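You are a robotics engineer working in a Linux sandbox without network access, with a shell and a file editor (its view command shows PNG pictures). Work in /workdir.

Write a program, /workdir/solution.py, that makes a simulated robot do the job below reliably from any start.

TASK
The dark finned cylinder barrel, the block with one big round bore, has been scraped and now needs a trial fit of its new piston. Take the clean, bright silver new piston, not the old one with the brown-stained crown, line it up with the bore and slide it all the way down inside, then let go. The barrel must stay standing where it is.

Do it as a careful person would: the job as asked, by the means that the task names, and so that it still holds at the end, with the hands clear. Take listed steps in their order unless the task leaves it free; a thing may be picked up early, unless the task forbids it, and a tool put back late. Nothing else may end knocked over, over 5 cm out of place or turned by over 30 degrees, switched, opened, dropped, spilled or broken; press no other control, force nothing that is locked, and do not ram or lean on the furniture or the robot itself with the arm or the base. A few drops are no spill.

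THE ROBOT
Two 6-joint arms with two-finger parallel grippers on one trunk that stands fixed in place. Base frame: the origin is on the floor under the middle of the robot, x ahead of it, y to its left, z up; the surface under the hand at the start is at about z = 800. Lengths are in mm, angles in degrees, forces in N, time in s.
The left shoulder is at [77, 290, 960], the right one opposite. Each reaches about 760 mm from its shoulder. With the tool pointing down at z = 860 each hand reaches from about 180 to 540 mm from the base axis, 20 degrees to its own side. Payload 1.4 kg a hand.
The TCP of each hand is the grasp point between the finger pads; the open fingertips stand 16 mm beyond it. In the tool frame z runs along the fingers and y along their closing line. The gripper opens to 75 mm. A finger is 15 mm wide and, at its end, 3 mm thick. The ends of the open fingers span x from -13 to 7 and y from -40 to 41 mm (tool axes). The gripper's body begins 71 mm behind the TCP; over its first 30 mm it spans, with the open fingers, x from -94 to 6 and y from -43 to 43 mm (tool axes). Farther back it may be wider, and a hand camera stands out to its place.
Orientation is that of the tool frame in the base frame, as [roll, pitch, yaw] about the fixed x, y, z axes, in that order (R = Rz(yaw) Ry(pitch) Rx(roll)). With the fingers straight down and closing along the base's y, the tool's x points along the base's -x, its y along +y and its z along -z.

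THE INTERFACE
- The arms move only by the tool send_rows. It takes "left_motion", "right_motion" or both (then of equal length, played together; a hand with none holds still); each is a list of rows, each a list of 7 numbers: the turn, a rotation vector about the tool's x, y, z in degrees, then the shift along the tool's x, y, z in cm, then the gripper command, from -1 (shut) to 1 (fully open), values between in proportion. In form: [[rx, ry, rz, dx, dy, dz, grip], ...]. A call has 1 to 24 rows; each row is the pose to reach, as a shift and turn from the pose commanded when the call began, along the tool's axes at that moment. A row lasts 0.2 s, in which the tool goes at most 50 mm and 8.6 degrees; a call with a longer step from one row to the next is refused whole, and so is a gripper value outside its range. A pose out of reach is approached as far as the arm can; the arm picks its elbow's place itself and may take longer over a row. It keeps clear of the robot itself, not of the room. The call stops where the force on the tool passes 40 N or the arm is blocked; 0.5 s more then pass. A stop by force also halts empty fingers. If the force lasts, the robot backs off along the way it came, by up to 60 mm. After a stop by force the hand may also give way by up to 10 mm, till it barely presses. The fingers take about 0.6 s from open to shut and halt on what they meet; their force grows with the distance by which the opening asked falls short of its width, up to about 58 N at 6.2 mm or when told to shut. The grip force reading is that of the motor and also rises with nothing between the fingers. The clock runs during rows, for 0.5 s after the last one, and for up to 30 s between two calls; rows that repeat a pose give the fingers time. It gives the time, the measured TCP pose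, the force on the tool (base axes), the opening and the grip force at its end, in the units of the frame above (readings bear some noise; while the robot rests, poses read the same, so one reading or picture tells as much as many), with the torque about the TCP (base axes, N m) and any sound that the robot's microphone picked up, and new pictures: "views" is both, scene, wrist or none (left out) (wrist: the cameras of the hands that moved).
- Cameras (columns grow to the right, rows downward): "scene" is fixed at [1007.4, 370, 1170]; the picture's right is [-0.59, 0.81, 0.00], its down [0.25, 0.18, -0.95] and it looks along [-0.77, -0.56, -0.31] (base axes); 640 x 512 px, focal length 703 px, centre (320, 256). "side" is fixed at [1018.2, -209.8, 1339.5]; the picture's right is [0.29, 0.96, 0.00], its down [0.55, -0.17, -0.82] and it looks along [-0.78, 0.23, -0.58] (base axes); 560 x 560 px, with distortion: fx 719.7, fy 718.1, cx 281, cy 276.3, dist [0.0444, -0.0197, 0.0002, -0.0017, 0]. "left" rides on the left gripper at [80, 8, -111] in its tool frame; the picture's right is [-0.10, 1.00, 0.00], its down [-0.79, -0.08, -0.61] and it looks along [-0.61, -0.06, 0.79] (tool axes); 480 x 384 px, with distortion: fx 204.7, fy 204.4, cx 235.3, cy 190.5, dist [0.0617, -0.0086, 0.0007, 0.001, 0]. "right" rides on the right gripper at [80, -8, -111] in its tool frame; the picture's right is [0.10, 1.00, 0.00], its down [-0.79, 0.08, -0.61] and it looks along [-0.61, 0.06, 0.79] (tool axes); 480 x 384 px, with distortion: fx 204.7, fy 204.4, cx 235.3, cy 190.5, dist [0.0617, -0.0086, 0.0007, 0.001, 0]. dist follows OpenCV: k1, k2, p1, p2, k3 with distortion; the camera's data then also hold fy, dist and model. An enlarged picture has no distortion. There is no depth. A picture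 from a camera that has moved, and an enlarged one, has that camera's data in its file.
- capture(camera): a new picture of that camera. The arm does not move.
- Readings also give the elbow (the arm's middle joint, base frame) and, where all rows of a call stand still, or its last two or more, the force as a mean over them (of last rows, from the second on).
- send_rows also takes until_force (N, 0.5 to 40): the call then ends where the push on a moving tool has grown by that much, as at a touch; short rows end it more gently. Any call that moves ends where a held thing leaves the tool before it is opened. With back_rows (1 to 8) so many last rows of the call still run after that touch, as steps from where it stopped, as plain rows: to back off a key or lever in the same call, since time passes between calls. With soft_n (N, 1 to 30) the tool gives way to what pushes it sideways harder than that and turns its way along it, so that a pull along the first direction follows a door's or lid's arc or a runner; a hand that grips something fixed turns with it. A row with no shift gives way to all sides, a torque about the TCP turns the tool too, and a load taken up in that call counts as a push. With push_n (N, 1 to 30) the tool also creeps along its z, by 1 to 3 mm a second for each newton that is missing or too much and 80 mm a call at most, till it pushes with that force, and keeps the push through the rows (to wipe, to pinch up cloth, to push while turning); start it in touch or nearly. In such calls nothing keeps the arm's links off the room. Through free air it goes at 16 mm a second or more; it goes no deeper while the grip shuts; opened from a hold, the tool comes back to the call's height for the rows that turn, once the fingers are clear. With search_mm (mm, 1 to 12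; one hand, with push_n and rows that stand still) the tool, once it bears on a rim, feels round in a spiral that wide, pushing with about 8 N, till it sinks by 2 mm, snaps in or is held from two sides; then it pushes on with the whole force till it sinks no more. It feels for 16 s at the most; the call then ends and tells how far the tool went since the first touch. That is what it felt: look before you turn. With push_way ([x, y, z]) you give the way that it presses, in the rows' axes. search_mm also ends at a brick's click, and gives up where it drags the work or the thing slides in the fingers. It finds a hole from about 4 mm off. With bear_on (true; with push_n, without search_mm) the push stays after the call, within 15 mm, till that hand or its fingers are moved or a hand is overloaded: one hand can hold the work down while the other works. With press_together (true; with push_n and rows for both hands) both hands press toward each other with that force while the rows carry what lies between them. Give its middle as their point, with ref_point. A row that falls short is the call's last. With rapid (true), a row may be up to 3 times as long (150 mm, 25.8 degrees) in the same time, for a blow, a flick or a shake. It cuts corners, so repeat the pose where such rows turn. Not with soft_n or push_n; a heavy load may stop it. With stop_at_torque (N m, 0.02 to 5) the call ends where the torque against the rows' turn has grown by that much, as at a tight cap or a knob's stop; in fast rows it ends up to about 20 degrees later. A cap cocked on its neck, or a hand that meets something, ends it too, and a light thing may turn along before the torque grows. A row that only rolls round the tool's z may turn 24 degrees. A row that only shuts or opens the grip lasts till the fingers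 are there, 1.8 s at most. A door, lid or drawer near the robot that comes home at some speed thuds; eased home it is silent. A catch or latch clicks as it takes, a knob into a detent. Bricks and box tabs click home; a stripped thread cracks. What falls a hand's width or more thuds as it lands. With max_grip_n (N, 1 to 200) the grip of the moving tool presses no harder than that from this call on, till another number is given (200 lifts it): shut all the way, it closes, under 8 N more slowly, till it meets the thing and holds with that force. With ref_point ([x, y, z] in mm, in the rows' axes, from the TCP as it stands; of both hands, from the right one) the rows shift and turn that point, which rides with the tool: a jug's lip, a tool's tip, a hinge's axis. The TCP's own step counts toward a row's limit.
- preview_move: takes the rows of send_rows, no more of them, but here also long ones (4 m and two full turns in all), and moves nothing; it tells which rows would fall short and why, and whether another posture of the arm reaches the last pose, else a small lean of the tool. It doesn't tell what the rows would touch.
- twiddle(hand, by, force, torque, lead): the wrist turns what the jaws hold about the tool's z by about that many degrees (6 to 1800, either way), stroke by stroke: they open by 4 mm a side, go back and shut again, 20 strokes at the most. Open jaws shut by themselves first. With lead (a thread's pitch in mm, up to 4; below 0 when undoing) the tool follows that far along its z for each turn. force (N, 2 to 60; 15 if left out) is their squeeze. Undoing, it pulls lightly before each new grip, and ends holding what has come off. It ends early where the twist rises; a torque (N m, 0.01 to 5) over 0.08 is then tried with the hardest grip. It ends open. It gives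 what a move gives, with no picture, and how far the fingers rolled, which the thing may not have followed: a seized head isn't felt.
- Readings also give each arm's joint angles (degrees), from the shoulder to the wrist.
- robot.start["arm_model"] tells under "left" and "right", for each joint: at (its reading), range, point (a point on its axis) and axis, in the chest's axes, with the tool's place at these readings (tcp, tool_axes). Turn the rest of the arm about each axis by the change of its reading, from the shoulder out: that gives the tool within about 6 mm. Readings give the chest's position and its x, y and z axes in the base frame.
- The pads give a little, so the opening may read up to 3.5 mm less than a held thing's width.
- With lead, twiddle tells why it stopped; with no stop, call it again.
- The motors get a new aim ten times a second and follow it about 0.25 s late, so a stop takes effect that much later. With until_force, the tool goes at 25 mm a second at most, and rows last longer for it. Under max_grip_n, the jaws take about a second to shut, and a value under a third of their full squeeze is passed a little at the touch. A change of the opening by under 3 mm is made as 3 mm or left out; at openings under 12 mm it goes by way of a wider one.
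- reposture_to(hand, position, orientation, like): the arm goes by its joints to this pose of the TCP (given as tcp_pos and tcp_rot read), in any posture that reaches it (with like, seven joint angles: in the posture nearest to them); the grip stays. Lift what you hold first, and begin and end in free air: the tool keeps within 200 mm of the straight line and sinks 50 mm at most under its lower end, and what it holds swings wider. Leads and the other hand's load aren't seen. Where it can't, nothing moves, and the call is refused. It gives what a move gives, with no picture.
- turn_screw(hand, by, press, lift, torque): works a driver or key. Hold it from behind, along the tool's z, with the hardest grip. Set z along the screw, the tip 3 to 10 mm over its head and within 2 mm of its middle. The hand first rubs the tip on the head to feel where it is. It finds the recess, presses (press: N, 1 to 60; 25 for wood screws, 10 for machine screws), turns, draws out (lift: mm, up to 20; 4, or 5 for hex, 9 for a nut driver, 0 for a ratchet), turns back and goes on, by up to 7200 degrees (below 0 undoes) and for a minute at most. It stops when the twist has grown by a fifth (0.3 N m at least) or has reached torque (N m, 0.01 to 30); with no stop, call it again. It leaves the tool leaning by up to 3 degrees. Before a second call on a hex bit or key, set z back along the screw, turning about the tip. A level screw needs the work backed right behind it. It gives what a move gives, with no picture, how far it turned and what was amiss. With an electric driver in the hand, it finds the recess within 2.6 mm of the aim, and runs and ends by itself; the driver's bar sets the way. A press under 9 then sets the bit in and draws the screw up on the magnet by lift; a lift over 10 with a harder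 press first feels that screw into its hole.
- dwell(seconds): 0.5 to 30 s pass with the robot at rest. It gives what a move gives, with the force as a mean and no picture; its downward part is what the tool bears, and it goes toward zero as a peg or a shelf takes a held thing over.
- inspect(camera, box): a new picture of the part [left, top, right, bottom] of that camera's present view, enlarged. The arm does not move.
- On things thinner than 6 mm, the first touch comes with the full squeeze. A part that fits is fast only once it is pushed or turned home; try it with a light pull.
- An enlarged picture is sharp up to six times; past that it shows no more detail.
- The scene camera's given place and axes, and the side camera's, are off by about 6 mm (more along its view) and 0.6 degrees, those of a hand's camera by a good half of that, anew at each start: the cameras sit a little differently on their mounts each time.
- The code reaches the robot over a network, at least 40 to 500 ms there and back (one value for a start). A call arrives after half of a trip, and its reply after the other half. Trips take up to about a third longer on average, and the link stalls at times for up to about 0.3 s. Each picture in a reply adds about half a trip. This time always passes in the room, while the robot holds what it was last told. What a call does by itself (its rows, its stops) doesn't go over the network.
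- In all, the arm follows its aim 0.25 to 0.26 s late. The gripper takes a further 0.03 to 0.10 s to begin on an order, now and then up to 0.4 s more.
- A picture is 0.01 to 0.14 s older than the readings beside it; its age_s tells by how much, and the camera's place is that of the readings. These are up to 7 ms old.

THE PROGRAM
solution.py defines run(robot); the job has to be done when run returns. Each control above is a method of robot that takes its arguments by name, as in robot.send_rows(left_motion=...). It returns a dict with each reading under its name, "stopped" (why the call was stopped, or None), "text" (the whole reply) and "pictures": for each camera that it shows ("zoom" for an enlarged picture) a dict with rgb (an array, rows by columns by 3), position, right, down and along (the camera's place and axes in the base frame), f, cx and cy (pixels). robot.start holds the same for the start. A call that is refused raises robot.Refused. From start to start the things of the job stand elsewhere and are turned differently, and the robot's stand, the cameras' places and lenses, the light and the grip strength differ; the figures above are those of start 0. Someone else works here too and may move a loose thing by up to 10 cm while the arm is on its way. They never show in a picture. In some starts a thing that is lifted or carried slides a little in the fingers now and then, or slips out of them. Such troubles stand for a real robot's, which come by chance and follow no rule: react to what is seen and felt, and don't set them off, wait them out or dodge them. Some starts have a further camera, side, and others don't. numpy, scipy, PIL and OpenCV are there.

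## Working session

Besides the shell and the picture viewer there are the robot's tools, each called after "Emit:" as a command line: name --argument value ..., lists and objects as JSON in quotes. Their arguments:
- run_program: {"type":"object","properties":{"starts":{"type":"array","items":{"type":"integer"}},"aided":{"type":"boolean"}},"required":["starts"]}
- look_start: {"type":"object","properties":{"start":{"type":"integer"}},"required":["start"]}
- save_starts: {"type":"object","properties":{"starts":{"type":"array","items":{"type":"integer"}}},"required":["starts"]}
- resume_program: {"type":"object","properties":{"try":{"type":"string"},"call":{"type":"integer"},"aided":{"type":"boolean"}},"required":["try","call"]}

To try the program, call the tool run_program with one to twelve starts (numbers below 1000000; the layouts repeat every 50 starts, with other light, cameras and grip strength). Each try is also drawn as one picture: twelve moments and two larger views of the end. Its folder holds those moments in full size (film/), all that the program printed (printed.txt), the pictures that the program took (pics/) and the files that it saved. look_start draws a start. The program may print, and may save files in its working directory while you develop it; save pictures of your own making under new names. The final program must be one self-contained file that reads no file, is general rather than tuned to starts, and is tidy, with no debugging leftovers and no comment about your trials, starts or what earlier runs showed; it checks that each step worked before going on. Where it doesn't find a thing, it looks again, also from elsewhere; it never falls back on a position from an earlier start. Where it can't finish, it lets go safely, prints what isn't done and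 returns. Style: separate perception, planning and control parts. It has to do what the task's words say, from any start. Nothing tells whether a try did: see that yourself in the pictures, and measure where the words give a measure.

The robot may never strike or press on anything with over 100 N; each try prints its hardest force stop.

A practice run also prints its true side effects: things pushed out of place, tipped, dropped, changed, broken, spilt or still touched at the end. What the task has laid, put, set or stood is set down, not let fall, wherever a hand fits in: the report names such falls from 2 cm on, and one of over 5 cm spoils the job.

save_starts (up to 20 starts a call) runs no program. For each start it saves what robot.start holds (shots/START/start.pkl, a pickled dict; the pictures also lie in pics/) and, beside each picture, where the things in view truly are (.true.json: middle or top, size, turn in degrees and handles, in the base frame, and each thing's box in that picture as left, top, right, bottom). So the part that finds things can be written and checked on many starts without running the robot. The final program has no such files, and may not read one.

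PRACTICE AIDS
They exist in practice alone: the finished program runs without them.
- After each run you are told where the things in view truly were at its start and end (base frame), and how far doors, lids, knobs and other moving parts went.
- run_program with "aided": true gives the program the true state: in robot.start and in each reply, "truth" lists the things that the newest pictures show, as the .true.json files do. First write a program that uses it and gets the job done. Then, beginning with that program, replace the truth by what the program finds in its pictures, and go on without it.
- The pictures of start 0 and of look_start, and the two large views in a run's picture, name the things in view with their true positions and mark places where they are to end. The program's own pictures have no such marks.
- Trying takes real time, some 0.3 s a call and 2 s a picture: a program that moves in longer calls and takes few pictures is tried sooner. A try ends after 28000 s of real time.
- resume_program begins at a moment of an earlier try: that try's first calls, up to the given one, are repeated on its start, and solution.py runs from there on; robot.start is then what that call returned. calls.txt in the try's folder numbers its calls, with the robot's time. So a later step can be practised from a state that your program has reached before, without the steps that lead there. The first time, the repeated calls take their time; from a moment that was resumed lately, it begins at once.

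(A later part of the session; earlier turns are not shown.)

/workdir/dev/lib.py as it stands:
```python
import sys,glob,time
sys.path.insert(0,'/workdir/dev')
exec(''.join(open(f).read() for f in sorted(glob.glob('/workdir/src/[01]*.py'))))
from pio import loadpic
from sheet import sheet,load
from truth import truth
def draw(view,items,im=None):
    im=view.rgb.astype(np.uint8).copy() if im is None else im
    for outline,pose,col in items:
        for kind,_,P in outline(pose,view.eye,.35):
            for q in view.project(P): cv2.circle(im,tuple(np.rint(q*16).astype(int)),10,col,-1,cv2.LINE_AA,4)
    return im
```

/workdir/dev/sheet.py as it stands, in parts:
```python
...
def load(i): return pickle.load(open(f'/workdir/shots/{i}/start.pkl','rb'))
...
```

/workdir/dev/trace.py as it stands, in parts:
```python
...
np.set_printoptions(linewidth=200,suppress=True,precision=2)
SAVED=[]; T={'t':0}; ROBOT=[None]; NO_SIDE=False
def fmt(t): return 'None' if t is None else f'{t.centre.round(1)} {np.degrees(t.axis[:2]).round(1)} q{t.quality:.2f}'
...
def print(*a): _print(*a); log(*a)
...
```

```bash
cd /workdir && python - <<'EOF'
import pickle,numpy as np
for n in range(60):
    s=pickle.load(open(f'shots/{n}/start.pkl','rb'))
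    print(n,list(s['pictures']),np.round(s['pictures']['scene']['position']),end=' | ' if n%2==0 else '\n')
EOF
grep REPLY runs/045_start24/log.txt | cut -c230-330; grep -n "" runs/045_start24/calls.txt | sed -n 25,45p | cut -c1-200
```

```text
0 ['scene', 'right', 'left', 'side'] [1007.  370. 1170.] | 1 ['scene', 'right', 'left', 'side'] [1279.  654. 1288.]
2 ['scene', 'right', 'left', 'side'] [1039.  -40. 1087.] | 3 ['scene', 'right', 'left', 'side'] [  64. -546. 1125.]
4 ['scene', 'right', 'left', 'side'] [ 515. -953. 1224.] | 5 ['scene', 'right', 'left', 'side'] [  337. -1037.  1180.]
6 ['scene', 'right', 'left', 'side'] [ 985. -996. 1323.] | 7 ['scene', 'right', 'left', 'side'] [ 879. -445. 1105.]
8 ['scene', 'right', 'left', 'side'] [ 651. -658. 1165.] | 9 ['scene', 'right', 'left', 'side'] [1310. -887. 1157.]
10 ['scene', 'right', 'left', 'side'] [ 109. -562. 1242.] | 11 ['scene', 'right', 'left', 'side'] [ -10.  903. 1182.]
12 ['scene', 'right', 'left', 'side'] [ 118.  551. 1227.] | 13 ['scene', 'right', 'left', 'side'] [ 457. -923. 1266.]
14 ['scene', 'right', 'left', 'side'] [ 995. -115. 1221.] | 15 ['scene', 'right', 'left', 'side'] [1212.   36. 1242.]
16 ['scene', 'right', 'left', 'side'] [-525. 1059. 1264.] | 17 ['scene', 'right', 'left', 'side'] [ 383. -652. 1182.]
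18 ['scene', 'right', 'left', 'side'] [ -86. -903. 1178.] | 19 ['scene', 'right', 'left', 'side'] [1356. -726. 1424.]
20 ['scene', 'right', 'left', 'side'] [ 889. -703. 1258.] | 21 ['scene', 'right', 'left', 'side'] [ 953. -509. 1133.]
22 ['scene', 'right', 'left', 'side'] [ 274. -728. 1145.] | 23 ['scene', 'right', 'left', 'side'] [1143.  832. 1218.]
24 ['scene', 'right', 'left', 'side'] [ 147. -542. 1256.] | 25 ['scene', 'right', 'left', 'side'] [1068.  474. 1210.]
26 ['scene', 'right', 'left', 'side'] [1083.  351. 1218.] | 27 ['scene', 'right', 'left', 'side'] [  64. -609. 1069.]
28 ['scene', 'right', 'left', 'side'] [ 150. -678. 1184.] | 29 ['scene', 'right', 'left', 'side'] [ 907.  504. 1222.]
30 ['scene', 'right', 'left', 'side'] [ 576. -952. 1235.] | 31 ['scene', 'right', 'left', 'side'] [ 124. -482. 1208.]
32 ['scene', 'right', 'left', 'side'] [ 898.  397. 1225.] | 33 ['scene', 'right', 'left', 'side'] [1142. -242. 1180.]
34 ['scene', 'right', 'left', 'side'] [1192.  580. 1377.] | 35 ['scene', 'right', 'left', 'side'] [ 755.  631. 1103.]
36 ['scene', 'right', 'left', 'side'] [1096. -420. 1221.] | 37 ['scene', 'right', 'left', 'side'] [  40.  564. 1086.]
38 ['scene', 'right', 'left', 'side'] [ 881. -805. 1167.] | 39 ['scene', 'right', 'left', 'side'] [-165.  860. 1243.]
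40 ['scene', 'right', 'left', 'side'] [ 657. -902. 1172.] | 41 ['scene', 'right', 'left', 'side'] [ 309. -611. 1170.]
42 ['scene', 'right', 'left', 'side'] [1255. -629. 1148.] | 43 ['scene', 'right', 'left', 'side'] [1014. -478. 1259.]
44 ['scene', 'right', 'left', 'side'] [ 896.  433. 1089.] | 45 ['scene', 'right', 'left', 'side'] [1100.  -48. 1147.]
46 ['scene', 'right', 'left', 'side'] [ 120. 1009. 1230.] | 47 ['scene', 'right', 'left', 'side'] [ 924. -264. 1222.]
48 ['scene', 'right', 'left', 'side'] [  11. -509. 1088.] | 49 ['scene', 'right', 'left', 'side'] [ 189.  547. 1197.]
50 ['scene', 'right', 'left', 'side'] [1038.  258. 1166.] | 51 ['scene', 'right', 'left', 'side'] [ 708. -856. 1186.]
52 ['scene', 'right', 'left', 'side'] [ 264. -556. 1128.] | 53 ['scene', 'right', 'left', 'side'] [1093.   -6. 1282.]
54 ['scene', 'right', 'left', 'side'] [  51. -676. 1127.] | 55 ['scene', 'right', 'left', 'side'] [  14. -926. 1144.]
56 ['scene', 'right', 'left', 'side'] [ 728. -856. 1099.] | 57 ['scene', 'right', 'left', 'side'] [ 761. -491. 1204.]
58 ['scene', 'right', 'left', 'side'] [ 122. -586. 1198.] | 59 ['scene', 'right', 'left', 'side'] [ 587. -922. 1184.]
9.5, -79.8, 935.8] 25.2
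[680.7, -113.9, 945.0] 8.6
25:25 32.1 s dwell
26:26 32.3 s inspect
27:27 33.6 s dwell
28:28 37.0 s send_rows
29:29 37.2 s inspect
30:30 38.5 s dwell
31:31 38.8 s inspect
32:32 40.1 s dwell
33:33 40.3 s inspect
34:34 41.7 s dwell
35:35 45.2 s send_rows
36:36 47.7 s send_rows
37:37 49.5 s send_rows
38:38 54.7 s send_rows
39:39 56.4 s send_rows
40:40 56.7 s capture
41:41 58.0 s inspect
42:42 58.3 s capture
43:43 60.8 s inspect
44:44 67.4 s send_rows
45:45 67.6 s inspect
```

```bash
cd /workdir && sed -i 's/NO_SIDE=False/NO_SIDE=True/' dev/trace.py && cat src/*.py dev/trace.py > solution.py
```

```text
(no output)
```

Emit:
run_program --starts '[20,21,22,27,28,29,30,31,32,33,34,35]'

```text
start 20: the program ran to its end; ended at 89 s after 51 calls; force stops 0; side effects: none; picture: runs/046_start20/film.png
truly, at the start (base frame, mm): new piston middle [486.0, -184.0, 820.0], turned -64.0 degrees; dowel pin middle [415.0, 16.0, 888.0], turned 175.0 degrees; cylinder barrel middle [441.0, 29.0, 844.0], turned 175.0 degrees; dowel pin middle [473.0, 59.0, 888.0], turned 175.0 degrees
truly, at the end (base frame, mm): new piston middle [444.0, 38.0, 820.0], turned -34.0 degrees; dowel pin middle [473.0, 59.0, 888.0], turned 175.0 degrees
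Setback: the piston is not where it was seen.
Done: the new piston is down in the bore, and the hands are clear.

start 21: the program ran to its end; ended at 77 s after 41 calls; force stops 0; side effects: none; picture: runs/046_start21/film.png
truly, at the start (base frame, mm): new piston middle [477.0, 21.0, 820.0], turned 63.0 degrees; dowel pin middle [606.0, -76.0, 888.0], turned -2.0 degrees; cylinder barrel middle [635.0, -43.0, 844.0], turned -2.0 degrees; dowel pin middle [660.0, -30.0, 888.0], turned -2.0 degrees
truly, at the end (base frame, mm): new piston middle [633.0, -53.0, 820.0], turned 48.0 degrees; cylinder bore top [633.0, -53.0, 800.0], turned 28.0 degrees
Done: the new piston is down in the bore, and the hands are clear.

start 22: the program ran to its end; ended at 100 s after 52 calls; force stops 0; side effects: none; picture: runs/046_start22/film.png
truly, at the start (base frame, mm): new piston middle [533.0, -137.0, 820.0], turned 107.0 degrees; dowel pin middle [622.0, 6.0, 888.0], turned -137.0 degrees; dowel pin middle [628.0, 77.0, 888.0], turned -137.0 degrees; cylinder barrel middle [630.0, 33.0, 844.0], turned -137.0 degrees
truly, at the end (base frame, mm): new piston middle [625.0, 42.0, 820.0], turned 126.0 degrees; cylinder bore top [625.0, 42.0, 800.0], turned -107.0 degrees
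Done: the new piston is down in the bore, and the hands are clear.

start 27: the program ran to its end; ended at 72 s after 38 calls; force stops 0; side effects: none; picture: runs/046_start27/film.png
truly, at the start (base frame, mm): new piston middle [500.0, -109.0, 820.0], turned 3.0 degrees; cylinder bore top [610.0, 55.0, 800.0], turned -87.0 degrees; dowel pin middle [601.0, 89.0, 888.0], turned -117.0 degrees; dowel pin middle [619.0, 20.0, 888.0], turned -117.0 degrees; cylinder barrel middle [618.0, 49.0, 844.0], turned -117.0 degrees
truly, at the end (base frame, mm): new piston middle [610.0, 55.0, 820.0], turned 22.0 degrees; cylinder bore top [610.0, 55.0, 800.0], turned -87.0 degrees
Done: the new piston is down in the bore, and the hands are clear.

start 28: the program ran to its end; ended at 111 s after 54 calls; force stops 0; side effects: none; picture: runs/046_start28/film.png
truly, at the start (base frame, mm): new piston middle [649.0, -181.0, 820.0], turned -13.0 degrees; cylinder bore top [557.0, 53.0, 800.0], turned 65.0 degrees; dowel pin middle [549.0, 18.0, 888.0], turned 35.0 degrees; dowel pin middle [565.0, 88.0, 888.0], turned 35.0 degrees; cylinder barrel middle [553.0, 62.0, 844.0], turned 35.0 degrees
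truly, at the end (base frame, mm): new piston middle [557.0, 53.0, 820.0], turned 9.0 degrees; cylinder bore top [557.0, 53.0, 800.0], turned 65.0 degrees
Done: the new piston is down in the bore, and the hands are clear.

start 29: the program ran to its end; ended at 109 s after 47 calls; force stops 0; side effects: none; picture: runs/046_start29/film.png
truly, at the start (base frame, mm): new piston middle [587.0, -107.0, 820.0], turned 135.0 degrees; dowel pin middle [609.0, 133.0, 888.0], turned -81.0 degrees; cylinder barrel middle [647.0, 110.0, 844.0], turned -81.0 degrees; dowel pin middle [665.0, 88.0, 888.0], turned -81.0 degrees
truly, at the end (base frame, mm): new piston middle [637.0, 111.0, 820.0], turned 153.0 degrees; cylinder bore top [637.0, 111.0, 800.0], turned -51.0 degrees
Done: the new piston is down in the bore, and the hands are clear.

start 30: the program ran to its end; ended at 284 s after 118 calls; force stops 0; side effects: none; picture: runs/046_start30/film.png
truly, at the start (base frame, mm): new piston middle [557.0, -222.0, 820.0], turned 160.0 degrees; cylinder bore top [637.0, -37.0, 800.0], turned 69.0 degrees; dowel pin middle [642.0, -2.0, 888.0], turned 39.0 degrees; dowel pin middle [632.0, -72.0, 888.0], turned 39.0 degrees; cylinder barrel middle [632.0, -28.0, 844.0], turned 39.0 degrees
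truly, at the end (base frame, mm): new piston middle [639.0, -38.0, 820.0], turned 171.0 degrees; cylinder bore top [639.0, -38.0, 800.0], turned 74.0 degrees
Setback: the piston is not where it was seen.
Done: the new piston is down in the bore, and the hands are clear.

start 31: the program ran to its end; ended at 304 s after 147 calls; force stops 0; side effects: none; picture: runs/046_start31/film.png
truly, at the start (base frame, mm): new piston middle [653.0, 30.0, 820.0], turned 77.0 degrees; cylinder bore top [549.0, 187.0, 800.0], turned 75.0 degrees; dowel pin middle [547.0, 151.0, 888.0], turned 45.0 degrees; dowel pin middle [551.0, 223.0, 888.0], turned 45.0 degrees; cylinder barrel middle [544.0, 195.0, 844.0], turned 45.0 degrees
truly, at the end (base frame, mm): new piston middle [549.0, 187.0, 820.0], turned 61.0 degrees; cylinder bore top [549.0, 187.0, 800.0], turned 75.0 degrees; dowel pin middle [551.0, 223.0, 888.0], turned 45.0 degrees; cylinder barrel middle [544.0, 195.0, 844.0], turned 45.0 degrees; dowel pin middle [547.0, 151.0, 888.0], turned 45.0 degrees
Setback: the piston is not where it was seen.
Setback: the piston has slipped out of the fingers.
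Done: the new piston is down in the bore, and the hands are clear.

start 32: the program ran to its end; ended at 85 s after 39 calls; force stops 0; side effects: none; picture: runs/046_start32/film.png
truly, at the start (base frame, mm): new piston middle [582.0, -247.0, 820.0], turned -117.0 degrees; cylinder bore top [534.0, 64.0, 800.0], turned -57.0 degrees; dowel pin middle [509.0, 89.0, 888.0], turned -87.0 degrees; cylinder barrel middle [544.0, 62.0, 844.0], turned -87.0 degrees; dowel pin middle [559.0, 39.0, 888.0], turned -87.0 degrees
truly, at the end (base frame, mm): new piston middle [534.0, 64.0, 820.0], turned -86.0 degrees; cylinder bore top [534.0, 64.0, 800.0], turned -57.0 degrees; large spanner middle [600.0, 475.0, 804.0], turned 144.0 degrees; medium spanner middle [592.0, 547.0, 803.0], turned 136.0 degrees; engine bracket middle [605.0, 498.0, 802.0], turned 144.0 degrees; pressure plate middle [634.0, 395.0, 812.0], turned -90.0 degrees; dowel pin middle [509.0, 89.0, 888.0], turned -87.0 degrees
Done: the new piston is down in the bore, and the hands are clear.

start 33: the program ran to its end; ended at 108 s after 51 calls; force stops 0; side effects: none; picture: runs/046_start33/film.png
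truly, at the start (base frame, mm): new piston middle [721.0, -1.0, 820.0], turned -106.0 degrees; cylinder bore top [608.0, 184.0, 800.0], turned 82.0 degrees; dowel pin middle [605.0, 220.0, 888.0], turned 52.0 degrees; dowel pin middle [611.0, 148.0, 888.0], turned 53.0 degrees; cylinder barrel middle [602.0, 191.0, 844.0], turned 52.0 degrees
truly, at the end (base frame, mm): new piston middle [608.0, 184.0, 820.0], turned -94.0 degrees; cylinder bore top [608.0, 184.0, 800.0], turned 83.0 degrees; dowel pin middle [605.0, 220.0, 888.0], turned 53.0 degrees; cylinder barrel middle [602.0, 192.0, 844.0], turned 53.0 degrees
Done: the new piston is down in the bore, and the hands are clear.

start 34: the program ran to its end; ended at 515 s after 238 calls; force stops 0; side effects: none; picture: runs/046_start34/film.png
truly, at the start (base frame, mm): new piston middle [410.0, -75.0, 820.0], turned 27.0 degrees; dowel pin middle [552.0, 52.0, 888.0], turned 107.0 degrees; cylinder barrel middle [573.0, 33.0, 844.0], turned 107.0 degrees; dowel pin middle [614.0, 15.0, 888.0], turned 107.0 degrees
truly, at the end (base frame, mm): new piston middle [583.0, 34.0, 820.0], turned 41.0 degrees; large spanner middle [600.0, 475.0, 804.0], turned 144.0 degrees; engine bracket middle [605.0, 498.0, 802.0], turned 144.0 degrees; medium spanner middle [592.0, 547.0, 803.0], turned 136.0 degrees; pressure plate middle [634.0, 395.0, 812.0], turned -90.0 degrees
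Setback: the piston has slipped out of the fingers.
Setback: the bore is not where it was seen.
Setback: the bore is not where it was seen.
Setback: the bore is not where it was seen.
Setback: the piston has slipped out of the fingers.
Setback: the bore is not where it was seen.
Setback: the bore is not where it was seen.
Setback: the piston has slipped out of the fingers.
Done: the new piston is down in the bore, and the hands are clear.

start 35: the program ran to its end; ended at 120 s after 63 calls; force stops 0; side effects: none; picture: runs/046_start35/film.png
truly, at the start (base frame, mm): new piston middle [562.0, -47.0, 820.0], turned 101.0 degrees; cylinder bore top [482.0, 164.0, 800.0], turned -147.0 degrees; dowel pin middle [457.0, 139.0, 888.0], turned -177.0 degrees; cylinder barrel middle [481.0, 154.0, 844.0], turned -177.0 degrees; dowel pin middle [507.0, 189.0, 888.0], turned -177.0 degrees
truly, at the end (base frame, mm): new piston middle [482.0, 164.0, 820.0], turned 135.0 degrees; cylinder bore top [482.0, 164.0, 800.0], turned -147.0 degrees; dowel pin middle [507.0, 189.0, 888.0], turned -177.0 degrees; dowel pin middle [457.0, 139.0, 888.0], turned -177.0 degrees; cylinder barrel middle [481.0, 154.0, 844.0], turned -177.0 degrees
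Setback: the piston is not where it was seen.
Done: the new piston is down in the bore, and the hands are clear.
```

```bash
cd /workdir && grep -vE "lean|piston#" runs/046_start34/log.txt | cut -c1-190 | head -90; grep -E "bore#" runs/046_start34/log.txt | cut -c1-150 | head -0
```

```text
[0]   bore#0 [568.5  41.9 892.5] [ 0.2 -0. ] q0.86 moved [6.  6.9 4.5] 0.0s
[0] LOCATED the barrel's bore [567.02  40.64 888.  ]
[0] LOCATED the new piston [391.51 -67.28 838.  ]
[0] PLAN Plan(hand='left', tilt=np.float64(46.0), azimuth=np.float64(-47.93387231030421), cost=np.float64(0.7114790611931139), relay=None) [391.51 -67.28 838.  ] [567.02  40.64 888.  ] 0.1s
[0]   fingers [-4.1 -0.5  1.8] 0.49
[14] PLAN Plan(hand='left', tilt=np.float64(46.0), azimuth=np.float64(-48.700331332457516), cost=np.float64(0.7114790611931139), relay=None) [403.8 -91.3 838. ] [567.02  40.64 888.  ] 0.1s
[29] opening 0 -> 49.3 at [400.6 -89.2 854.5]
[31]    REPLY stopped in row 7 (left hand): the held thing left the tool; the commanded pose is now the measured one ['stopped in row 7 (left hand): the held thing left the tool; the command
[31] Setback: the piston has slipped out of the fingers.
[40] opening 75.0 -> 74.8 at [ 249.9  420.3 1009.2]
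[40]   bore#7 [568.6  42.  892.6] [ 0.2 -0. ] q0.87 moved [6.1 7.  4.6] 0.0s
[40] LOCATED the barrel's bore [567.09  40.69 888.  ]
[40] LOCATED the new piston [386.92 -49.29 838.  ]
[40] PLAN Plan(hand='left', tilt=np.float64(46.0), azimuth=np.float64(-46.898178020398156), cost=np.float64(0.714970019293369), relay=None) [386.92 -49.29 838.  ] [567.09  40.69 888.  ] 0.2s
[50] PLAN Plan(hand='left', tilt=np.float64(46.0), azimuth=np.float64(-48.00230921424519), cost=np.float64(0.714970019293369), relay=None) [396.96 -74.22 838.  ] [567.09  40.69 888.  ] 0.1s
[65] opening 0 -> 48.8 at [393.2 -71.2 853.3]
[68]   held [-4.3 -0.   4. ] [-41.2  -0. ] q0.71 open 48.8
[76]   held [ 0.7 -0.2  7.7] [-39.7   0.7] q0.67 open 48.4
[76]   bore#16 [622.3 -14.  874.8] [-1.   4.5] q0.31 moved [ 55.2 -54.7 -13.2] 0.9s
[76] Setback: the bore is not where it was seen.
[87] MOVE to [ 0.  0. 20.] t0.0 F0.0 w0 -> [-0.9  0.2 23.9] [-0.3  0.1] bend 110
[90] MOVE to [0. 0. 8.] t0.0 F0.0 w0 -> [-1.  -0.1  6.6] [0.1 0. ] bend 111
[93] MOVE to [0 0 3] t0.0 F0.3 w0 -> [2.3 0.4 6.6] [-0.6 -0.1] bend 111
[95] MOVE to [0 0 3] t0.0 F0.3 w0 -> [2.1 0.4 6.7] [-0.6 -0.1] bend 111
[98] MOVE to [0 0 3] t0.0 F0.3 w0 -> [2.7 0.9 6.5] [-0.6 -0.3] bend 111
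[100] MOVE to [0 0 3] t0.0 F0.3 w0 -> [2.9 0.3 6.5] [-0.7 -0.1] bend 111
[103] MOVE to [0 0 3] t0.0 F0.3 w0 -> [3.2 0.5 6.5] [-0.8 -0.2] bend 111
[105] MOVE to [0 0 3] t0.0 F0.3 w0 -> [3.2 0.2 6.5] [-0.6 -0.2] bend 111
[108] MOVE to [0 0 3] t0.0 F0.3 w0 -> [3.9 0.5 6.6] [-0.8 -0.2] bend 111
[110] MOVE to [0 0 3] t0.0 F0.3 w0 -> [3.3 0.2 6.4] [-0.7 -0. ] bend 111
[112] opening 75.0 -> 74.6 at [395.9 -72.9 865.9]
[119]   bore#17 [568.6  42.  892.6] [ 0.2 -0. ] q0.87 moved [6.1 7.  4.6] 0.0s
[119] LOCATED the barrel's bore [567.08  40.69 888.  ]
[119] LOCATED the new piston [389.3  -51.42 838.  ]
[119] PLAN Plan(hand='left', tilt=np.float64(46.0), azimuth=np.float64(-46.86452631139402), cost=np.float64(0.7148145839126331), relay=None) [389.3  -51.42 838.  ] [567.08  40.69 888.  ] 0.2
[130] PLAN Plan(hand='left', tilt=np.float64(46.0), azimuth=np.float64(-47.97942042900488), cost=np.float64(0.7148145839126331), relay=None) [398.94 -76.12 838.  ] [567.08  40.69 888.  ] 0.1
[147] opening 0 -> 48.8 at [397.  -74.9 853.3]
[150]   held [-2.5  0.   2. ] [-41.4   0.2] q0.71 open 48.8
[157]   held [ 2.2 -0.2  6.1] [-40.3   0.8] q0.61 open 48.4
[157]   bore#26 [610.6  -4.9 882.1] [-0.5  4. ] q0.39 moved [ 43.5 -45.6  -5.9] 1.0s
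[157] Setback: the bore is not where it was seen.
[169] MOVE to [ 0.  0. 20.] t0.0 F0.0 w0 -> [ 0.3 -0.8 26. ] [-0.5  0.1] bend 110
[172] MOVE to [0. 0. 8.] t0.0 F0.0 w0 -> [ 2.1 -0.6  9.2] [-0.5 -0. ] bend 111
[174] MOVE to [0 0 3] t0.0 F0.3 w0 -> [ 4.1 -0.3  8.8] [-1.1  0.2] bend 111
[177] MOVE to [0 0 3] t0.0 F0.3 w0 -> [ 5.2 -0.1  8.9] [-1.2  0.2] bend 111
[180] MOVE to [0 0 3] t0.0 F0.3 w0 -> [5.3 0.4 9. ] [-1.4  0.1] bend 111
[182] MOVE to [0 0 3] t0.0 F0.3 w0 -> [5.3 0.4 9. ] [-1.4  0.2] bend 111
[184] MOVE to [0 0 3] t0.0 F0.3 w0 -> [5.3 0.4 9. ] [-1.4  0.2] bend 111
[187] MOVE to [0 0 3] t0.0 F0.3 w0 -> [4.8 1.  8.9] [-1.3  0.1] bend 111
[190] MOVE to [0 0 3] t0.0 F0.3 w0 -> [4.8 0.8 9. ] [-1.5  0.2] bend 111
[192] MOVE to [0 0 3] t0.0 F0.3 w0 -> [4.6 0.6 8.9] [-1.2  0.2] bend 111
[193] opening 75.0 -> 74.6 at [400.  -76.5 867.8]
[201]   bore#27 [568.6  42.  892.6] [ 0.2 -0. ] q0.87 moved [6.1 7.  4.6] 0.0s
[201] LOCATED the barrel's bore [567.09  40.7  888.  ]
[201] LOCATED the new piston [389.43 -54.55 838.  ]
[201] PLAN Plan(hand='left', tilt=np.float64(46.0), azimuth=np.float64(-47.106530838699896), cost=np.float64(0.7153095690490139), relay=None) [389.43 -54.55 838.  ] [567.09  40.7  888.  ] 0.
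[212] PLAN Plan(hand='left', tilt=np.float64(46.0), azimuth=np.float64(-47.906156095867246), cost=np.float64(0.7153095690490139), relay=None) [401.5  -77.98 838.  ] [567.09  40.7  888.  ] 0.
[229] opening 0 -> 48.8 at [398.5 -75.9 854. ]
[232]   held [ 0.6 -0.   6.2] [-40.8   0.6] q0.67 open 48.4
[240]   held [ 1.1 -0.1  5.7] [-40.8   0.8] q0.66 open 48.4
[240]   bore#36 [599.3   5.6 891. ] [-0.4  0.3] q0.34 moved [ 32.2 -35.1   3. ] 0.9s
[240] Setback: the bore is not where it was seen.
[251] MOVE to [ 0.  0. 20.] t0.0 F0.0 w0 -> [-2.9 -0.1 22.9] [-0.2 -0.1] bend 111
[254] MOVE to [0. 0. 8.] t0.0 F0.0 w0 -> [-1.   0.5  5.3] [ 0.1 -0.1] bend 111
[256] MOVE to [0.  0.  2.3] t0.0 F0.3 w0 -> [-0.8  1.1  0.8] [0.3 0.1] bend 111
[259] MOVE to [ 0.   0.  -2.2] t0.0 F0.3 w0 -> [1.6 1.  0.5] [-0.2  0. ] bend 111
[260] opening 75.0 -> 74.6 at [401.4 -76.1 858.9]
[268]   bore#37 [568.6  42.  892.6] [ 0.2 -0. ] q0.87 moved [6.1 7.  4.6] 0.0s
[268] LOCATED the barrel's bore [567.09  40.7  888.  ]
[268] LOCATED the new piston [392.71 -53.86 838.  ]
[268] PLAN Plan(hand='left', tilt=np.float64(46.0), azimuth=np.float64(-46.768202251667205), cost=np.float64(0.7153501944264526), relay=None) [392.71 -53.86 838.  ] [567.09  40.7  888.  ] 0.
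[279] PLAN Plan(hand='left', tilt=np.float64(46.0), azimuth=np.float64(-47.8009457118943), cost=np.float64(0.7153501944264526), relay=None) [403.06 -78.31 838.  ] [567.09  40.7  888.  ] 0.1s
[295] opening 0 -> 49.1 at [400.5 -76.5 852.6]
[297]    REPLY stopped in row 8 (left hand): the held thing left the tool; the commanded pose is now the measured one ['stopped in row 8 (left hand): the held thing left the tool; the comman
[297] Setback: the piston has slipped out of the fingers.
[304] opening 75.0 -> 74.4 at [ 249.3  419.  1008.5]
[304]   bore#44 [568.6  42.  892.6] [ 0.2 -0. ] q0.87 moved [6.1 7.  4.6] 0.0s
[304] LOCATED the barrel's bore [567.11  40.71 888.  ]
[304] LOCATED the new piston [381.96 -35.45 838.  ]
[304] PLAN Plan(hand='left', tilt=np.float64(46.0), azimuth=np.float64(-46.179171628892476), cost=np.float64(0.7162854127627987), relay=None) [381.96 -35.45 838.  ] [567.11  40.71 888.  ] 0.
[313] PLAN Plan(hand='left', tilt=np.float64(46.0), azimuth=np.float64(-47.15990860256754), cost=np.float64(0.7162854127627987), relay=None) [393.02 -59.08 838.  ] [567.11  40.71 888.  ] 0.1
[328] opening 0 -> 48.8 at [392.  -58.1 855.4]
[331]   held [-0.5  0.   2.9] [-41.5   0.2] q0.70 open 48.8
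[339]   held [-0.  -0.1  2.4] [-41.5   0.5] q0.67 open 48.8
[339]   bore#53 [592.3  12.9 894. ] [4.7 1.4] q0.17 moved [ 25.2 -27.8   6. ] 0.8s
[339] Setback: the bore is not where it was seen.
[350] MOVE to [ 0.  0. 20.] t0.0 F0.0 w0 -> [ 0.9 -0.5 25.5] [-0.4  0.1] bend 116
[353] MOVE to [0. 0. 8.] t0.0 F0.0 w0 -> [ 3.4  1.6 13.5] [-1.2 -0.1] bend 117
[356] MOVE to [0 0 3] t0.0 F0.3 w0 -> [ 6.9 -0.6 12.4] [-1.7  0.1] bend 117
[358] MOVE to [0 0 3] t0.0 F0.3 w0 -> [ 7.4 -0.3 12.4] [-1.8  0.1] bend 117
```

```bash
cd /workdir && grep -vE "lean" runs/046_start30/log.txt | cut -c1-170
```

```text
[0]   bore#0 [635.7 -33.9 906.6] [ 0.  -0.5] q0.80 moved [ -4.3 -51.4  18.6] 0.0s
[0] LOCATED the barrel's bore [636.11 -28.01 888.  ]
[0] LOCATED the new piston [ 556.23 -210.64  838.  ]
[0] PLAN Plan(hand='right', tilt=np.float64(58.0), azimuth=np.float64(10.197158166034267), cost=np.float64(14.637179734866862), relay=None) [ 556.23 -210.64  838.  ] [636
[0]   fingers [  6.5   1.8 -10.2] 0.13
[14]   fingers [ 1.1 -0.6  0.6] 0.4
[22] Setback: the piston is not where it was seen.
[30]   bore#5 [635.7 -33.9 906.6] [ 0.  -0.5] q0.80 moved [ -4.3 -51.4  18.6] 0.0s
[30] LOCATED the barrel's bore [636.11 -28.01 888.  ]
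[30] LOCATED the new piston [ 503.21 -198.29  838.  ]
[30] PLAN Plan(hand='right', tilt=np.float64(58.0), azimuth=np.float64(12.912383639947441), cost=np.float64(14.636500589807415), relay=None) [ 503.21 -198.29  838.  ] [63
[30]   fingers [ 0.  0. -0.] 0.6
[50] opening 0 -> 49.6 at [ 489.6 -209.8  864.8]
[52]   held [-4.8  0.   5.4] [-48.7  -0.2] q0.51 open 49.6
[63]   held [-4.4 -0.1  5.1] [-48.7  -0.3] q0.64 open 49.6
[63]   bore#14 [635.  -30.8 918.6] [-0.8  0.7] q0.64 moved [-1.1 -2.8 30.6] 0.6s
[66] MOVE to [-3.  0. 30.] t3.0 F0.0 w0 -> [-5.4  1.8 21.8] [4.3 0.2] bend 73
[66]   held [-4.7 -0.   5.3] [-48.7  -0.2] q0.54 open 49.6
[66]   bore#17 [633.1 -31.  919.9] [ 0.8 -1.2] q0.77 moved [-1.3 -0.7  1.3] 0.0s
[73] MOVE to [-3.  0. 17.] t3.0 F0.0 w0 -> [-2.8  0.2 16.1] [ 2.9 -0. ] bend 75
[73]   held [-4.7 -0.   5.3] [-48.7  -0.2] q0.54 open 49.6
[73]   follow#20 [633.7 -32.5 920.4] [0. 0.] q0.78 moved [-0.3 -0.3  0.4]
[79] MOVE to [-3.  0.  9.] t3.0 F0.0 w0 -> [-4.4 -0.1  9.8] [3.  0.1] bend 77
[79]   held [-4.6 -0.   5.2] [-48.7  -0.2] q0.53 open 49.6
[79]   follow#23 [633.3 -32.2 920. ] [0. 0.] q0.75 moved [-0.4  0.3 -0.4]
[85] MOVE to [-3.  0.  0.] t3.2 F0.9 w0 -> [-6.4 -0.6 -1.3] [ 4.  -0.1] bend 78
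[89] MOVE to [2.5 0.  0. ] t2.3 F1.3 w4 -> [-1.6 -1.5 -4.5] [ 3.3 -0. ] bend 78
[91] MOVE to [-1.6 -1.5 -6.5] t0.0 F0.5 w0 -> [-2.7 -1.7 -8.8] [ 0.6 -0. ] bend 83
[94] MOVE to [ -2.7  -1.7 -10.8] t0.0 F0.5 w0 -> [ -2.8  -1.8 -11.8] [ 0.1 -0.1] bend 84
[96] MOVE to [ -2.8  -1.8 -13.8] t0.0 F0.5 w0 -> [ -2.8  -1.2 -13.4] [-0.  -0.2] bend 85
[98] MOVE to [ -2.8  -1.2 -15.4] t0.0 F0.5 w0 -> [ -3.   -0.3 -13.6] [-0.1 -0.2] bend 85
[101] MOVE to [ -3.   -0.3 -15.6] t0.0 F0.9 w2 -> [ -2.9  -0.6 -15.2] [-0.2 -0. ] bend 85
[104] opening 57.0 -> 57.4 at [625.  -37.1 943. ]
[107]   bore#24 [636.5 -33.9 914.9] [0.1 0.1] q0.54 moved [ 3.3 -1.7 -5.1] 0.6s
[107] mouth clear False [112.    19.33] 99.333336
[111] opening 0 -> 0.0 at [ 542.2  -74.7 1076.6]
[114]   bore#25 [634.3 -33.2 918.7] [ 0.  -0.1] q0.62 moved [-2.6  0.5  3.5] 0.1s
[114] mouth clear True [16.67 24.33] 100.0
[120] MOVE to [10.  0. 36.] t0.0 F0.0 w0 -> [10.  -0.1 32.7] [ 0.4 -0. ] bend 71
[122] MOVE to [10.   0.  26.7] t0.0 F0.0 w0 -> [11.4  0.9 28.7] [-0.4  0. ] bend 72
[125] MOVE to [10.   0.  22.7] t0.0 F0.0 w0 -> [11.3  0.7 27.1] [-0.5 -0.2] bend 73
[129] MOVE to [10.   0.  21.1] t0.0 F0.6 w2 -> [ 7.2  0.2 15.6] [ 0.9 -0. ] bend 74
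[132] MOVE to [10.   0.   9.6] t0.0 F0.6 w2 -> [7.2 0.8 3.9] [ 0.8 -0.1] bend 76
[136] MOVE to [10.   0.  -2.1] t0.0 F0.6 w2 -> [ 8.2  0.5 -5.7] [0.7 0. ] bend 76
[140] MOVE to [ 10.    0.  -11.7] t0.0 F0.6 w2 -> [  8.9   0.9 -15.5] [ 0.6 -0.2] bend 78
[144] MOVE to [ 10.    0.  -21.5] t0.0 F0.6 w2 -> [ 11.    0.2 -18.3] [-0.6 -0. ] bend 79
[148] MOVE to [ 10.    0.  -24.3] t0.0 F0.6 w2 -> [ 11.7   1.6 -18.7] [-0.8 -0.1] bend 79
[152] MOVE to [ 10.    0.  -24.7] t0.0 F1.2 w4 -> [ 13.1   0.1 -18.5] [-1.3 -0.1] bend 79
[155] MOVE to [ 10.    0.  -24.5] t0.0 F1.8 w6 -> [ 13.6   2.9 -19.2] [-1.3 -0.2] bend 79
[159] MOVE to [10.  0. 30.] t0.0 F0.0 w0 -> [10.7  1.  28.7] [-0.2 -0.1] bend 72
[162]   bore#26 [637.2 -34.4 915.2] [0. 0.] q0.54 moved [ 4.  -2.2 -4.8] 0.6s
[162] mouth clear False [109.33  19.67] 98.0
[164] opening 0 -> 0.0 at [ 542.2  -73.2 1069.4]
[167]   bore#27 [634.5 -34.  918.2] [-0. -0.] q0.63 moved [-2.8  0.3  3. ] 0.0s
[167] mouth clear True [13.67 23.33] 101.0
[173] MOVE to [10.  0. 36.] t0.0 F0.0 w0 -> [ 9.3 -0.  32.4] [ 0.4 -0.1] bend 70
[176] MOVE to [10.   0.  26.4] t0.0 F0.0 w0 -> [11.8 -0.5 29.7] [-0.3 -0.2] bend 71
[178] MOVE to [10.   0.  23.7] t0.0 F0.0 w0 -> [10.9 -0.9 25.5] [ 0.  -0.2] bend 72
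[180] MOVE to [10.   0.  19.5] t0.0 F0.0 w0 -> [10.6 -0.4 20. ] [ 0.1 -0.2] bend 72
[183] MOVE to [10.  0. 14.] t0.0 F0.0 w0 -> [12.  -0.1 18. ] [-0.4 -0.3] bend 73
[185] MOVE to [10.  0. 12.] t0.0 F0.0 w0 -> [11.7 -0.5 16.6] [-0.5 -0.3] bend 73
[189] MOVE to [10.   0.  10.6] t0.0 F0.6 w2 -> [9.  1.2 6.5] [ 0.7 -0.1] bend 74
[193] MOVE to [10.   0.   0.5] t0.0 F0.6 w2 -> [ 8.7  0.7 -4.5] [1.  0.1] bend 75
[197] MOVE to [ 10.    0.  -10.5] t0.0 F0.6 w2 -> [  8.3  -0.2 -14.1] [ 0.8 -0.1] bend 77
[200] MOVE to [ 10.    0.  -20.1] t0.0 F0.6 w2 -> [ 12.    0.4 -18. ] [-0.3 -0.2] bend 77
[204] MOVE to [ 10.   0. -24.] t0.0 F0.6 w2 -> [ 14.3   0.3 -18. ] [-1.2 -0.2] bend 78
[208] MOVE to [ 10.   0. -24.] t0.0 F1.2 w4 -> [ 12.1   0.8 -19. ] [-0.5 -0.4] bend 78
[212] MOVE to [ 10.   0. -25.] t0.0 F1.8 w6 -> [ 14.3   0.2 -19. ] [-1.2 -0. ] bend 78
[216] MOVE to [10.  0. 30.] t0.0 F0.0 w0 -> [10.9 -0.3 29.3] [ 0.1 -0.1] bend 71
[218]   bore#28 [637.2 -34.5 914.7] [0. 0.] q0.53 moved [ 3.9 -2.3 -5.2] 0.6s
[218] mouth clear False [122.    21.67] 107.666664
[220] opening 0 -> 0.0 at [ 542.7  -74.3 1071.6]
[223]   bore#29 [634.3 -34.1 918.5] [-0. -0.] q0.63 moved [-2.9  0.3  3.7] 0.0s
[223] mouth clear True [18.33 27.  ] 106.666664
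[229] MOVE to [10.  0. 36.] t0.0 F0.0 w0 -> [ 9.9 -0.8 36.2] [0.2 0. ] bend 71
[232] MOVE to [10.   0.  30.2] t0.0 F0.0 w0 -> [11.  -0.8 33.4] [-0.3 -0.1] bend 72
[234] MOVE to [10.   0.  27.4] t0.0 F0.0 w0 -> [12.   0.7 29.4] [-0.2  0. ] bend 72
[237] MOVE to [10.   0.  23.4] t0.0 F0.0 w0 -> [11.1 -0.4 24.7] [-0.1  0.1] bend 73
[239] MOVE to [10.   0.  18.7] t0.0 F0.0 w0 -> [11.3  0.2 21.8] [-0.3  0.1] bend 74
[242] MOVE to [10.   0.  15.8] t0.0 F0.0 w0 -> [12.  -0.9 19.8] [-0.3  0.1] bend 74
[244] MOVE to [10.   0.  13.8] t0.0 F0.0 w0 -> [13.7  0.3 18.6] [-0.7  0.1] bend 74
[248] MOVE to [10.   0.  12.6] t0.0 F0.6 w2 -> [9.2 0.4 7.5] [ 0.9 -0. ] bend 75
[252] MOVE to [10.   0.   1.5] t0.0 F0.6 w2 -> [ 7.8  0.9 -2.9] [0.9 0.2] bend 76
[255] MOVE to [10.   0.  -8.9] t0.0 F0.6 w2 -> [  9.1   0.8 -14.5] [ 0.6 -0.1] bend 78
[259] MOVE to [ 10.    0.  -20.5] t0.0 F0.6 w2 -> [  9.8   0.8 -22.9] [0.2 0.2] bend 79
[263] MOVE to [ 10.    0.  -28.9] t0.0 F0.6 w2 -> [ 12.4   0.3 -23.9] [-0.7  0.3] bend 79
[267] MOVE to [ 10.    0.  -29.9] t0.0 F1.2 w4 -> [ 12.6   0.8 -24.5] [-0.9  0.1] bend 80
[271] MOVE to [ 10.    0.  -30.5] t0.0 F1.8 w6 -> [ 14.    1.2 -25.5] [-1.1 -0. ] bend 79
[274] MOVE to [10.  0. 30.] t0.0 F0.0 w0 -> [11.1  1.4 28. ] [0.  0.1] bend 72
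[277]   bore#30 [637.3 -34.8 914.7] [0.1 0.1] q0.76 moved [ 4.  -2.6 -5.3] 0.0s
[277] mouth clear True [11.33 19.67] 107.666664
[284] opening 75.0 -> 74.8 at [ 251.3 -421.8 1011.6]
[284] Done: the new piston is down in the bore, and the hands are clear.
```

```bash
cd /workdir && grep -vE "lean|piston#|MOVE to \[0 0 3" runs/046_start34/log.txt | cut -c1-190 | sed -n '72,200p'; python dev/vv.py 046_start34 bore 4 0:20 | cut -c1-200
```

```text
[353] MOVE to [0. 0. 8.] t0.0 F0.0 w0 -> [ 3.4  1.6 13.5] [-1.2 -0.1] bend 117
[374] opening 75.0 -> 74.6 at [394.3 -61.2 862.8]
[382]   bore#54 [568.6  42.  892.6] [ 0.2 -0. ] q0.87 moved [6.1 7.  4.6] 0.0s
[382] LOCATED the barrel's bore [567.08  40.68 888.  ]
[382] LOCATED the new piston [387.91 -42.73 838.  ]
[382] PLAN Plan(hand='left', tilt=np.float64(46.0), azimuth=np.float64(-46.269378618969036), cost=np.float64(0.7144201893741531), relay=None) [387.91 -42.73 838.  ] [567.08  40.68 888.  ] 0.
[392] PLAN Plan(hand='left', tilt=np.float64(46.0), azimuth=np.float64(-47.14797089461871), cost=np.float64(0.7144201893741531), relay=None) [399.68 -66.11 838.  ] [567.08  40.68 888.  ] 0.1
[408] opening 0 -> 48.8 at [397.7 -65.3 854.4]
[411]   held [ 1.8 -0.   5.2] [-40.7   0.5] q0.67 open 48.6
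[419]   held [ 2.1 -0.2  5. ] [-40.9   0.6] q0.63 open 48.6
[419]   bore#63 [592.   11.7 895.6] [-0.2  0.1] q0.27 moved [ 24.9 -28.9   7.6] 1.0s
[419] Setback: the bore is not where it was seen.
[430]    REPLY stopped in row 7 (left hand): the held thing left the tool; the commanded pose is now the measured one ['stopped in row 7 (left hand): the held thing left the tool; the comman
[430] Setback: the piston has slipped out of the fingers.
[439] opening 75.0 -> 75.0 at [ 249.9  419.  1008.5]
[439]   bore#64 [568.6  42.  892.6] [ 0.2 -0. ] q0.87 moved [6.1 7.  4.6] 0.0s
[439] LOCATED the barrel's bore [567.08  40.69 888.  ]
[439] LOCATED the new piston [387.92 -42.23 838.  ]
[439] PLAN Plan(hand='left', tilt=np.float64(46.0), azimuth=np.float64(-46.22679149831351), cost=np.float64(0.7149258569184018), relay=None) [387.92 -42.23 838.  ] [567.08  40.69 888.  ] 0.2
[449] PLAN Plan(hand='left', tilt=np.float64(46.0), azimuth=np.float64(-47.30091634146306), cost=np.float64(0.7149258569184018), relay=None) [398.39 -66.68 838.  ] [567.08  40.69 888.  ] 0.1
[465] opening 0 -> 48.8 at [395.9 -64.5 853.9]
[468]   held [-3.1 -0.   3.1] [-41.5   0.1] q0.72 open 48.8
[475]   held [-2.6 -0.2  2.9] [-41.7   0.2] q0.67 open 48.8
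[475]   bore#73 [611.8  -6.9 882.5] [-0.6  3.8] q0.45 moved [ 44.7 -47.6  -5.5] 0.9s
[479] MOVE to [-3.  0. 30.] t3.0 F0.0 w0 -> [-1.2  1.6 33.7] [2.3 0. ] bend 58
[479]   held [-2.8 -0.1  2.7] [-41.3   0.3] q0.61 open 48.8
[479]   bore#75 [579.9  23.7 906.3] [ 0.5 -3.8] q0.73 moved [-31.1  25.7  27.6] 0.0s
[483] MOVE to [-3.  0. 17.] t3.0 F0.0 w0 -> [-2.4 -1.8 13.5] [3.5 0.2] bend 68
[483]   held [-2.7 -0.   2.6] [-41.4   0.2] q0.67 open 48.8
[483]   follow#77 [581.2  21.  904.1] [ 0. -0.] q0.69 moved [ 0.9  0.3 -0.5]
[487] MOVE to [-3.  0.  9.] t3.0 F0.0 w0 -> [-2.9 -1.1 10.4] [ 3. -0.] bend 69
[487]   held [-2.7 -0.   2.6] [-41.4   0.2] q0.66 open 48.8
[487]   follow#79 [580.9  20.7 904.3] [ 0. -0.] q0.68 moved [-0.4 -0.3  0.1]
[490] MOVE to [-3.  0.  0.] t3.2 F0.9 w0 -> [-3.8  0.4 -0.9] [3.3 0.1] bend 71
[494] MOVE to [2.5 0.  0. ] t2.3 F1.3 w4 -> [-0.9  0.1 -3.7] [3.1 0.1] bend 71
[496] MOVE to [-0.9  0.1 -5.7] t0.0 F0.5 w0 -> [-1.6  0.8 -7.7] [0.3 0.1] bend 78
[499] MOVE to [-1.6  0.8 -9.7] t0.0 F0.5 w0 -> [ -2.    0.9 -11.1] [-0.   0.1] bend 79
[501] MOVE to [ -2.    0.9 -13.1] t0.0 F0.5 w0 -> [ -1.8   1.2 -14.1] [0.1 0. ] bend 80
[505] opening 57.0 -> 57.0 at [577.8  24.2 928.9]
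[509]   bore#80 [582.3  21.5 901.9] [ 0.1 -0.2] q0.76 moved [ 1.4  0.7 -2.4] 0.0s
[509] mouth clear True [16.33 12.33] 128.33333
[515] opening 75.0 -> 74.8 at [ 251.8  421.5 1010.8]
[515] Done: the new piston is down in the bore, and the hands are clear.
0 bore [1192.2  579.6 1376.9] [('bore', array([568.5,  41.9, 892.5]), array([ 0.2, -0. ]), 0.86)]
7 bore [1192.2  579.6 1376.9] [('bore', array([568.6,  42. , 892.6]), array([ 0.2, -0. ]), 0.87)]
16 bore [442.  114.7 985.8] [('piston', array([565.4,  41.7, 951.7]), array([ 2.3, -0.5]), 0.67), ('bore', array([622.3, -14. , 874.8]), array([-1. ,  4.5]), 0.31)]
17 bore [1192.2  579.6 1376.9] [('bore', array([568.6,  42. , 892.6]), array([ 0.2, -0. ]), 0.87)]
26 bore [443.1 114.1 985.8] [('piston', array([564.7,  42.2, 952.5]), array([ 2.7, -0.9]), 0.61), ('bore', array([610.6,  -4.9, 882.1]), array([-0.5,  4. ]), 0.39)]
27 bore [1192.2  579.6 1376.9] [('bore', array([568.6,  42. , 892.6]), array([ 0.2, -0. ]), 0.87)]
36 bore [442.8 114.2 985.9] [('piston', array([564.6,  42.3, 951.3]), array([ 4., -2.]), 0.66), ('bore', array([599.3,   5.6, 891. ]), array([-0.4,  0.3]), 0.34)]
37 bore [1192.2  579.6 1376.9] [('bore', array([568.6,  42. , 892.6]), array([ 0.2, -0. ]), 0.87)]
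44 bore [1192.2  579.6 1376.9] [('bore', array([568.6,  42. , 892.6]), array([ 0.2, -0. ]), 0.87)]
53 bore [443.6 112.8 984.2] [('piston', array([564.4,  41. , 955.2]), array([ 4., -2.]), 0.67), ('bore', array([592.3,  12.9, 894. ]), array([4.7, 1.4]), 0.17)]
54 bore [1192.2  579.6 1376.9] [('bore', array([568.6,  42. , 892.6]), array([ 0.2, -0. ]), 0.87)]
63 bore [443.7 112.1 986.2] [('piston', array([564.3,  41. , 951.1]), array([ 4.2, -2.1]), 0.63), ('bore', array([592. ,  11.7, 895.6]), array([-0.2,  0.1]), 0.27)]
64 bore [1192.2  579.6 1376.9] [('bore', array([568.6,  42. , 892.6]), array([ 0.2, -0. ]), 0.87)]
73 bore [440.6 114.4 982.8] [('piston', array([563.5,  42.1, 954.3]), array([ 4.5, -2.4]), 0.67), ('bore', array([611.8,  -6.9, 882.5]), array([-0.6,  3.8]), 0.45)]
75 bore [488.   71.1 972.3] [('piston', array([612.3,  -1.2, 951.2]), array([ 1.6, -0.7]), 0.61), ('bore', array([579.9,  23.7, 906.3]), array([ 0.5, -3.8]), 0.73)]
80 bore [ 413.5  119.1 1073.3] [('bore', array([582.3,  21.5, 901.9]), array([ 0.1, -0.2]), 0.76)]
```

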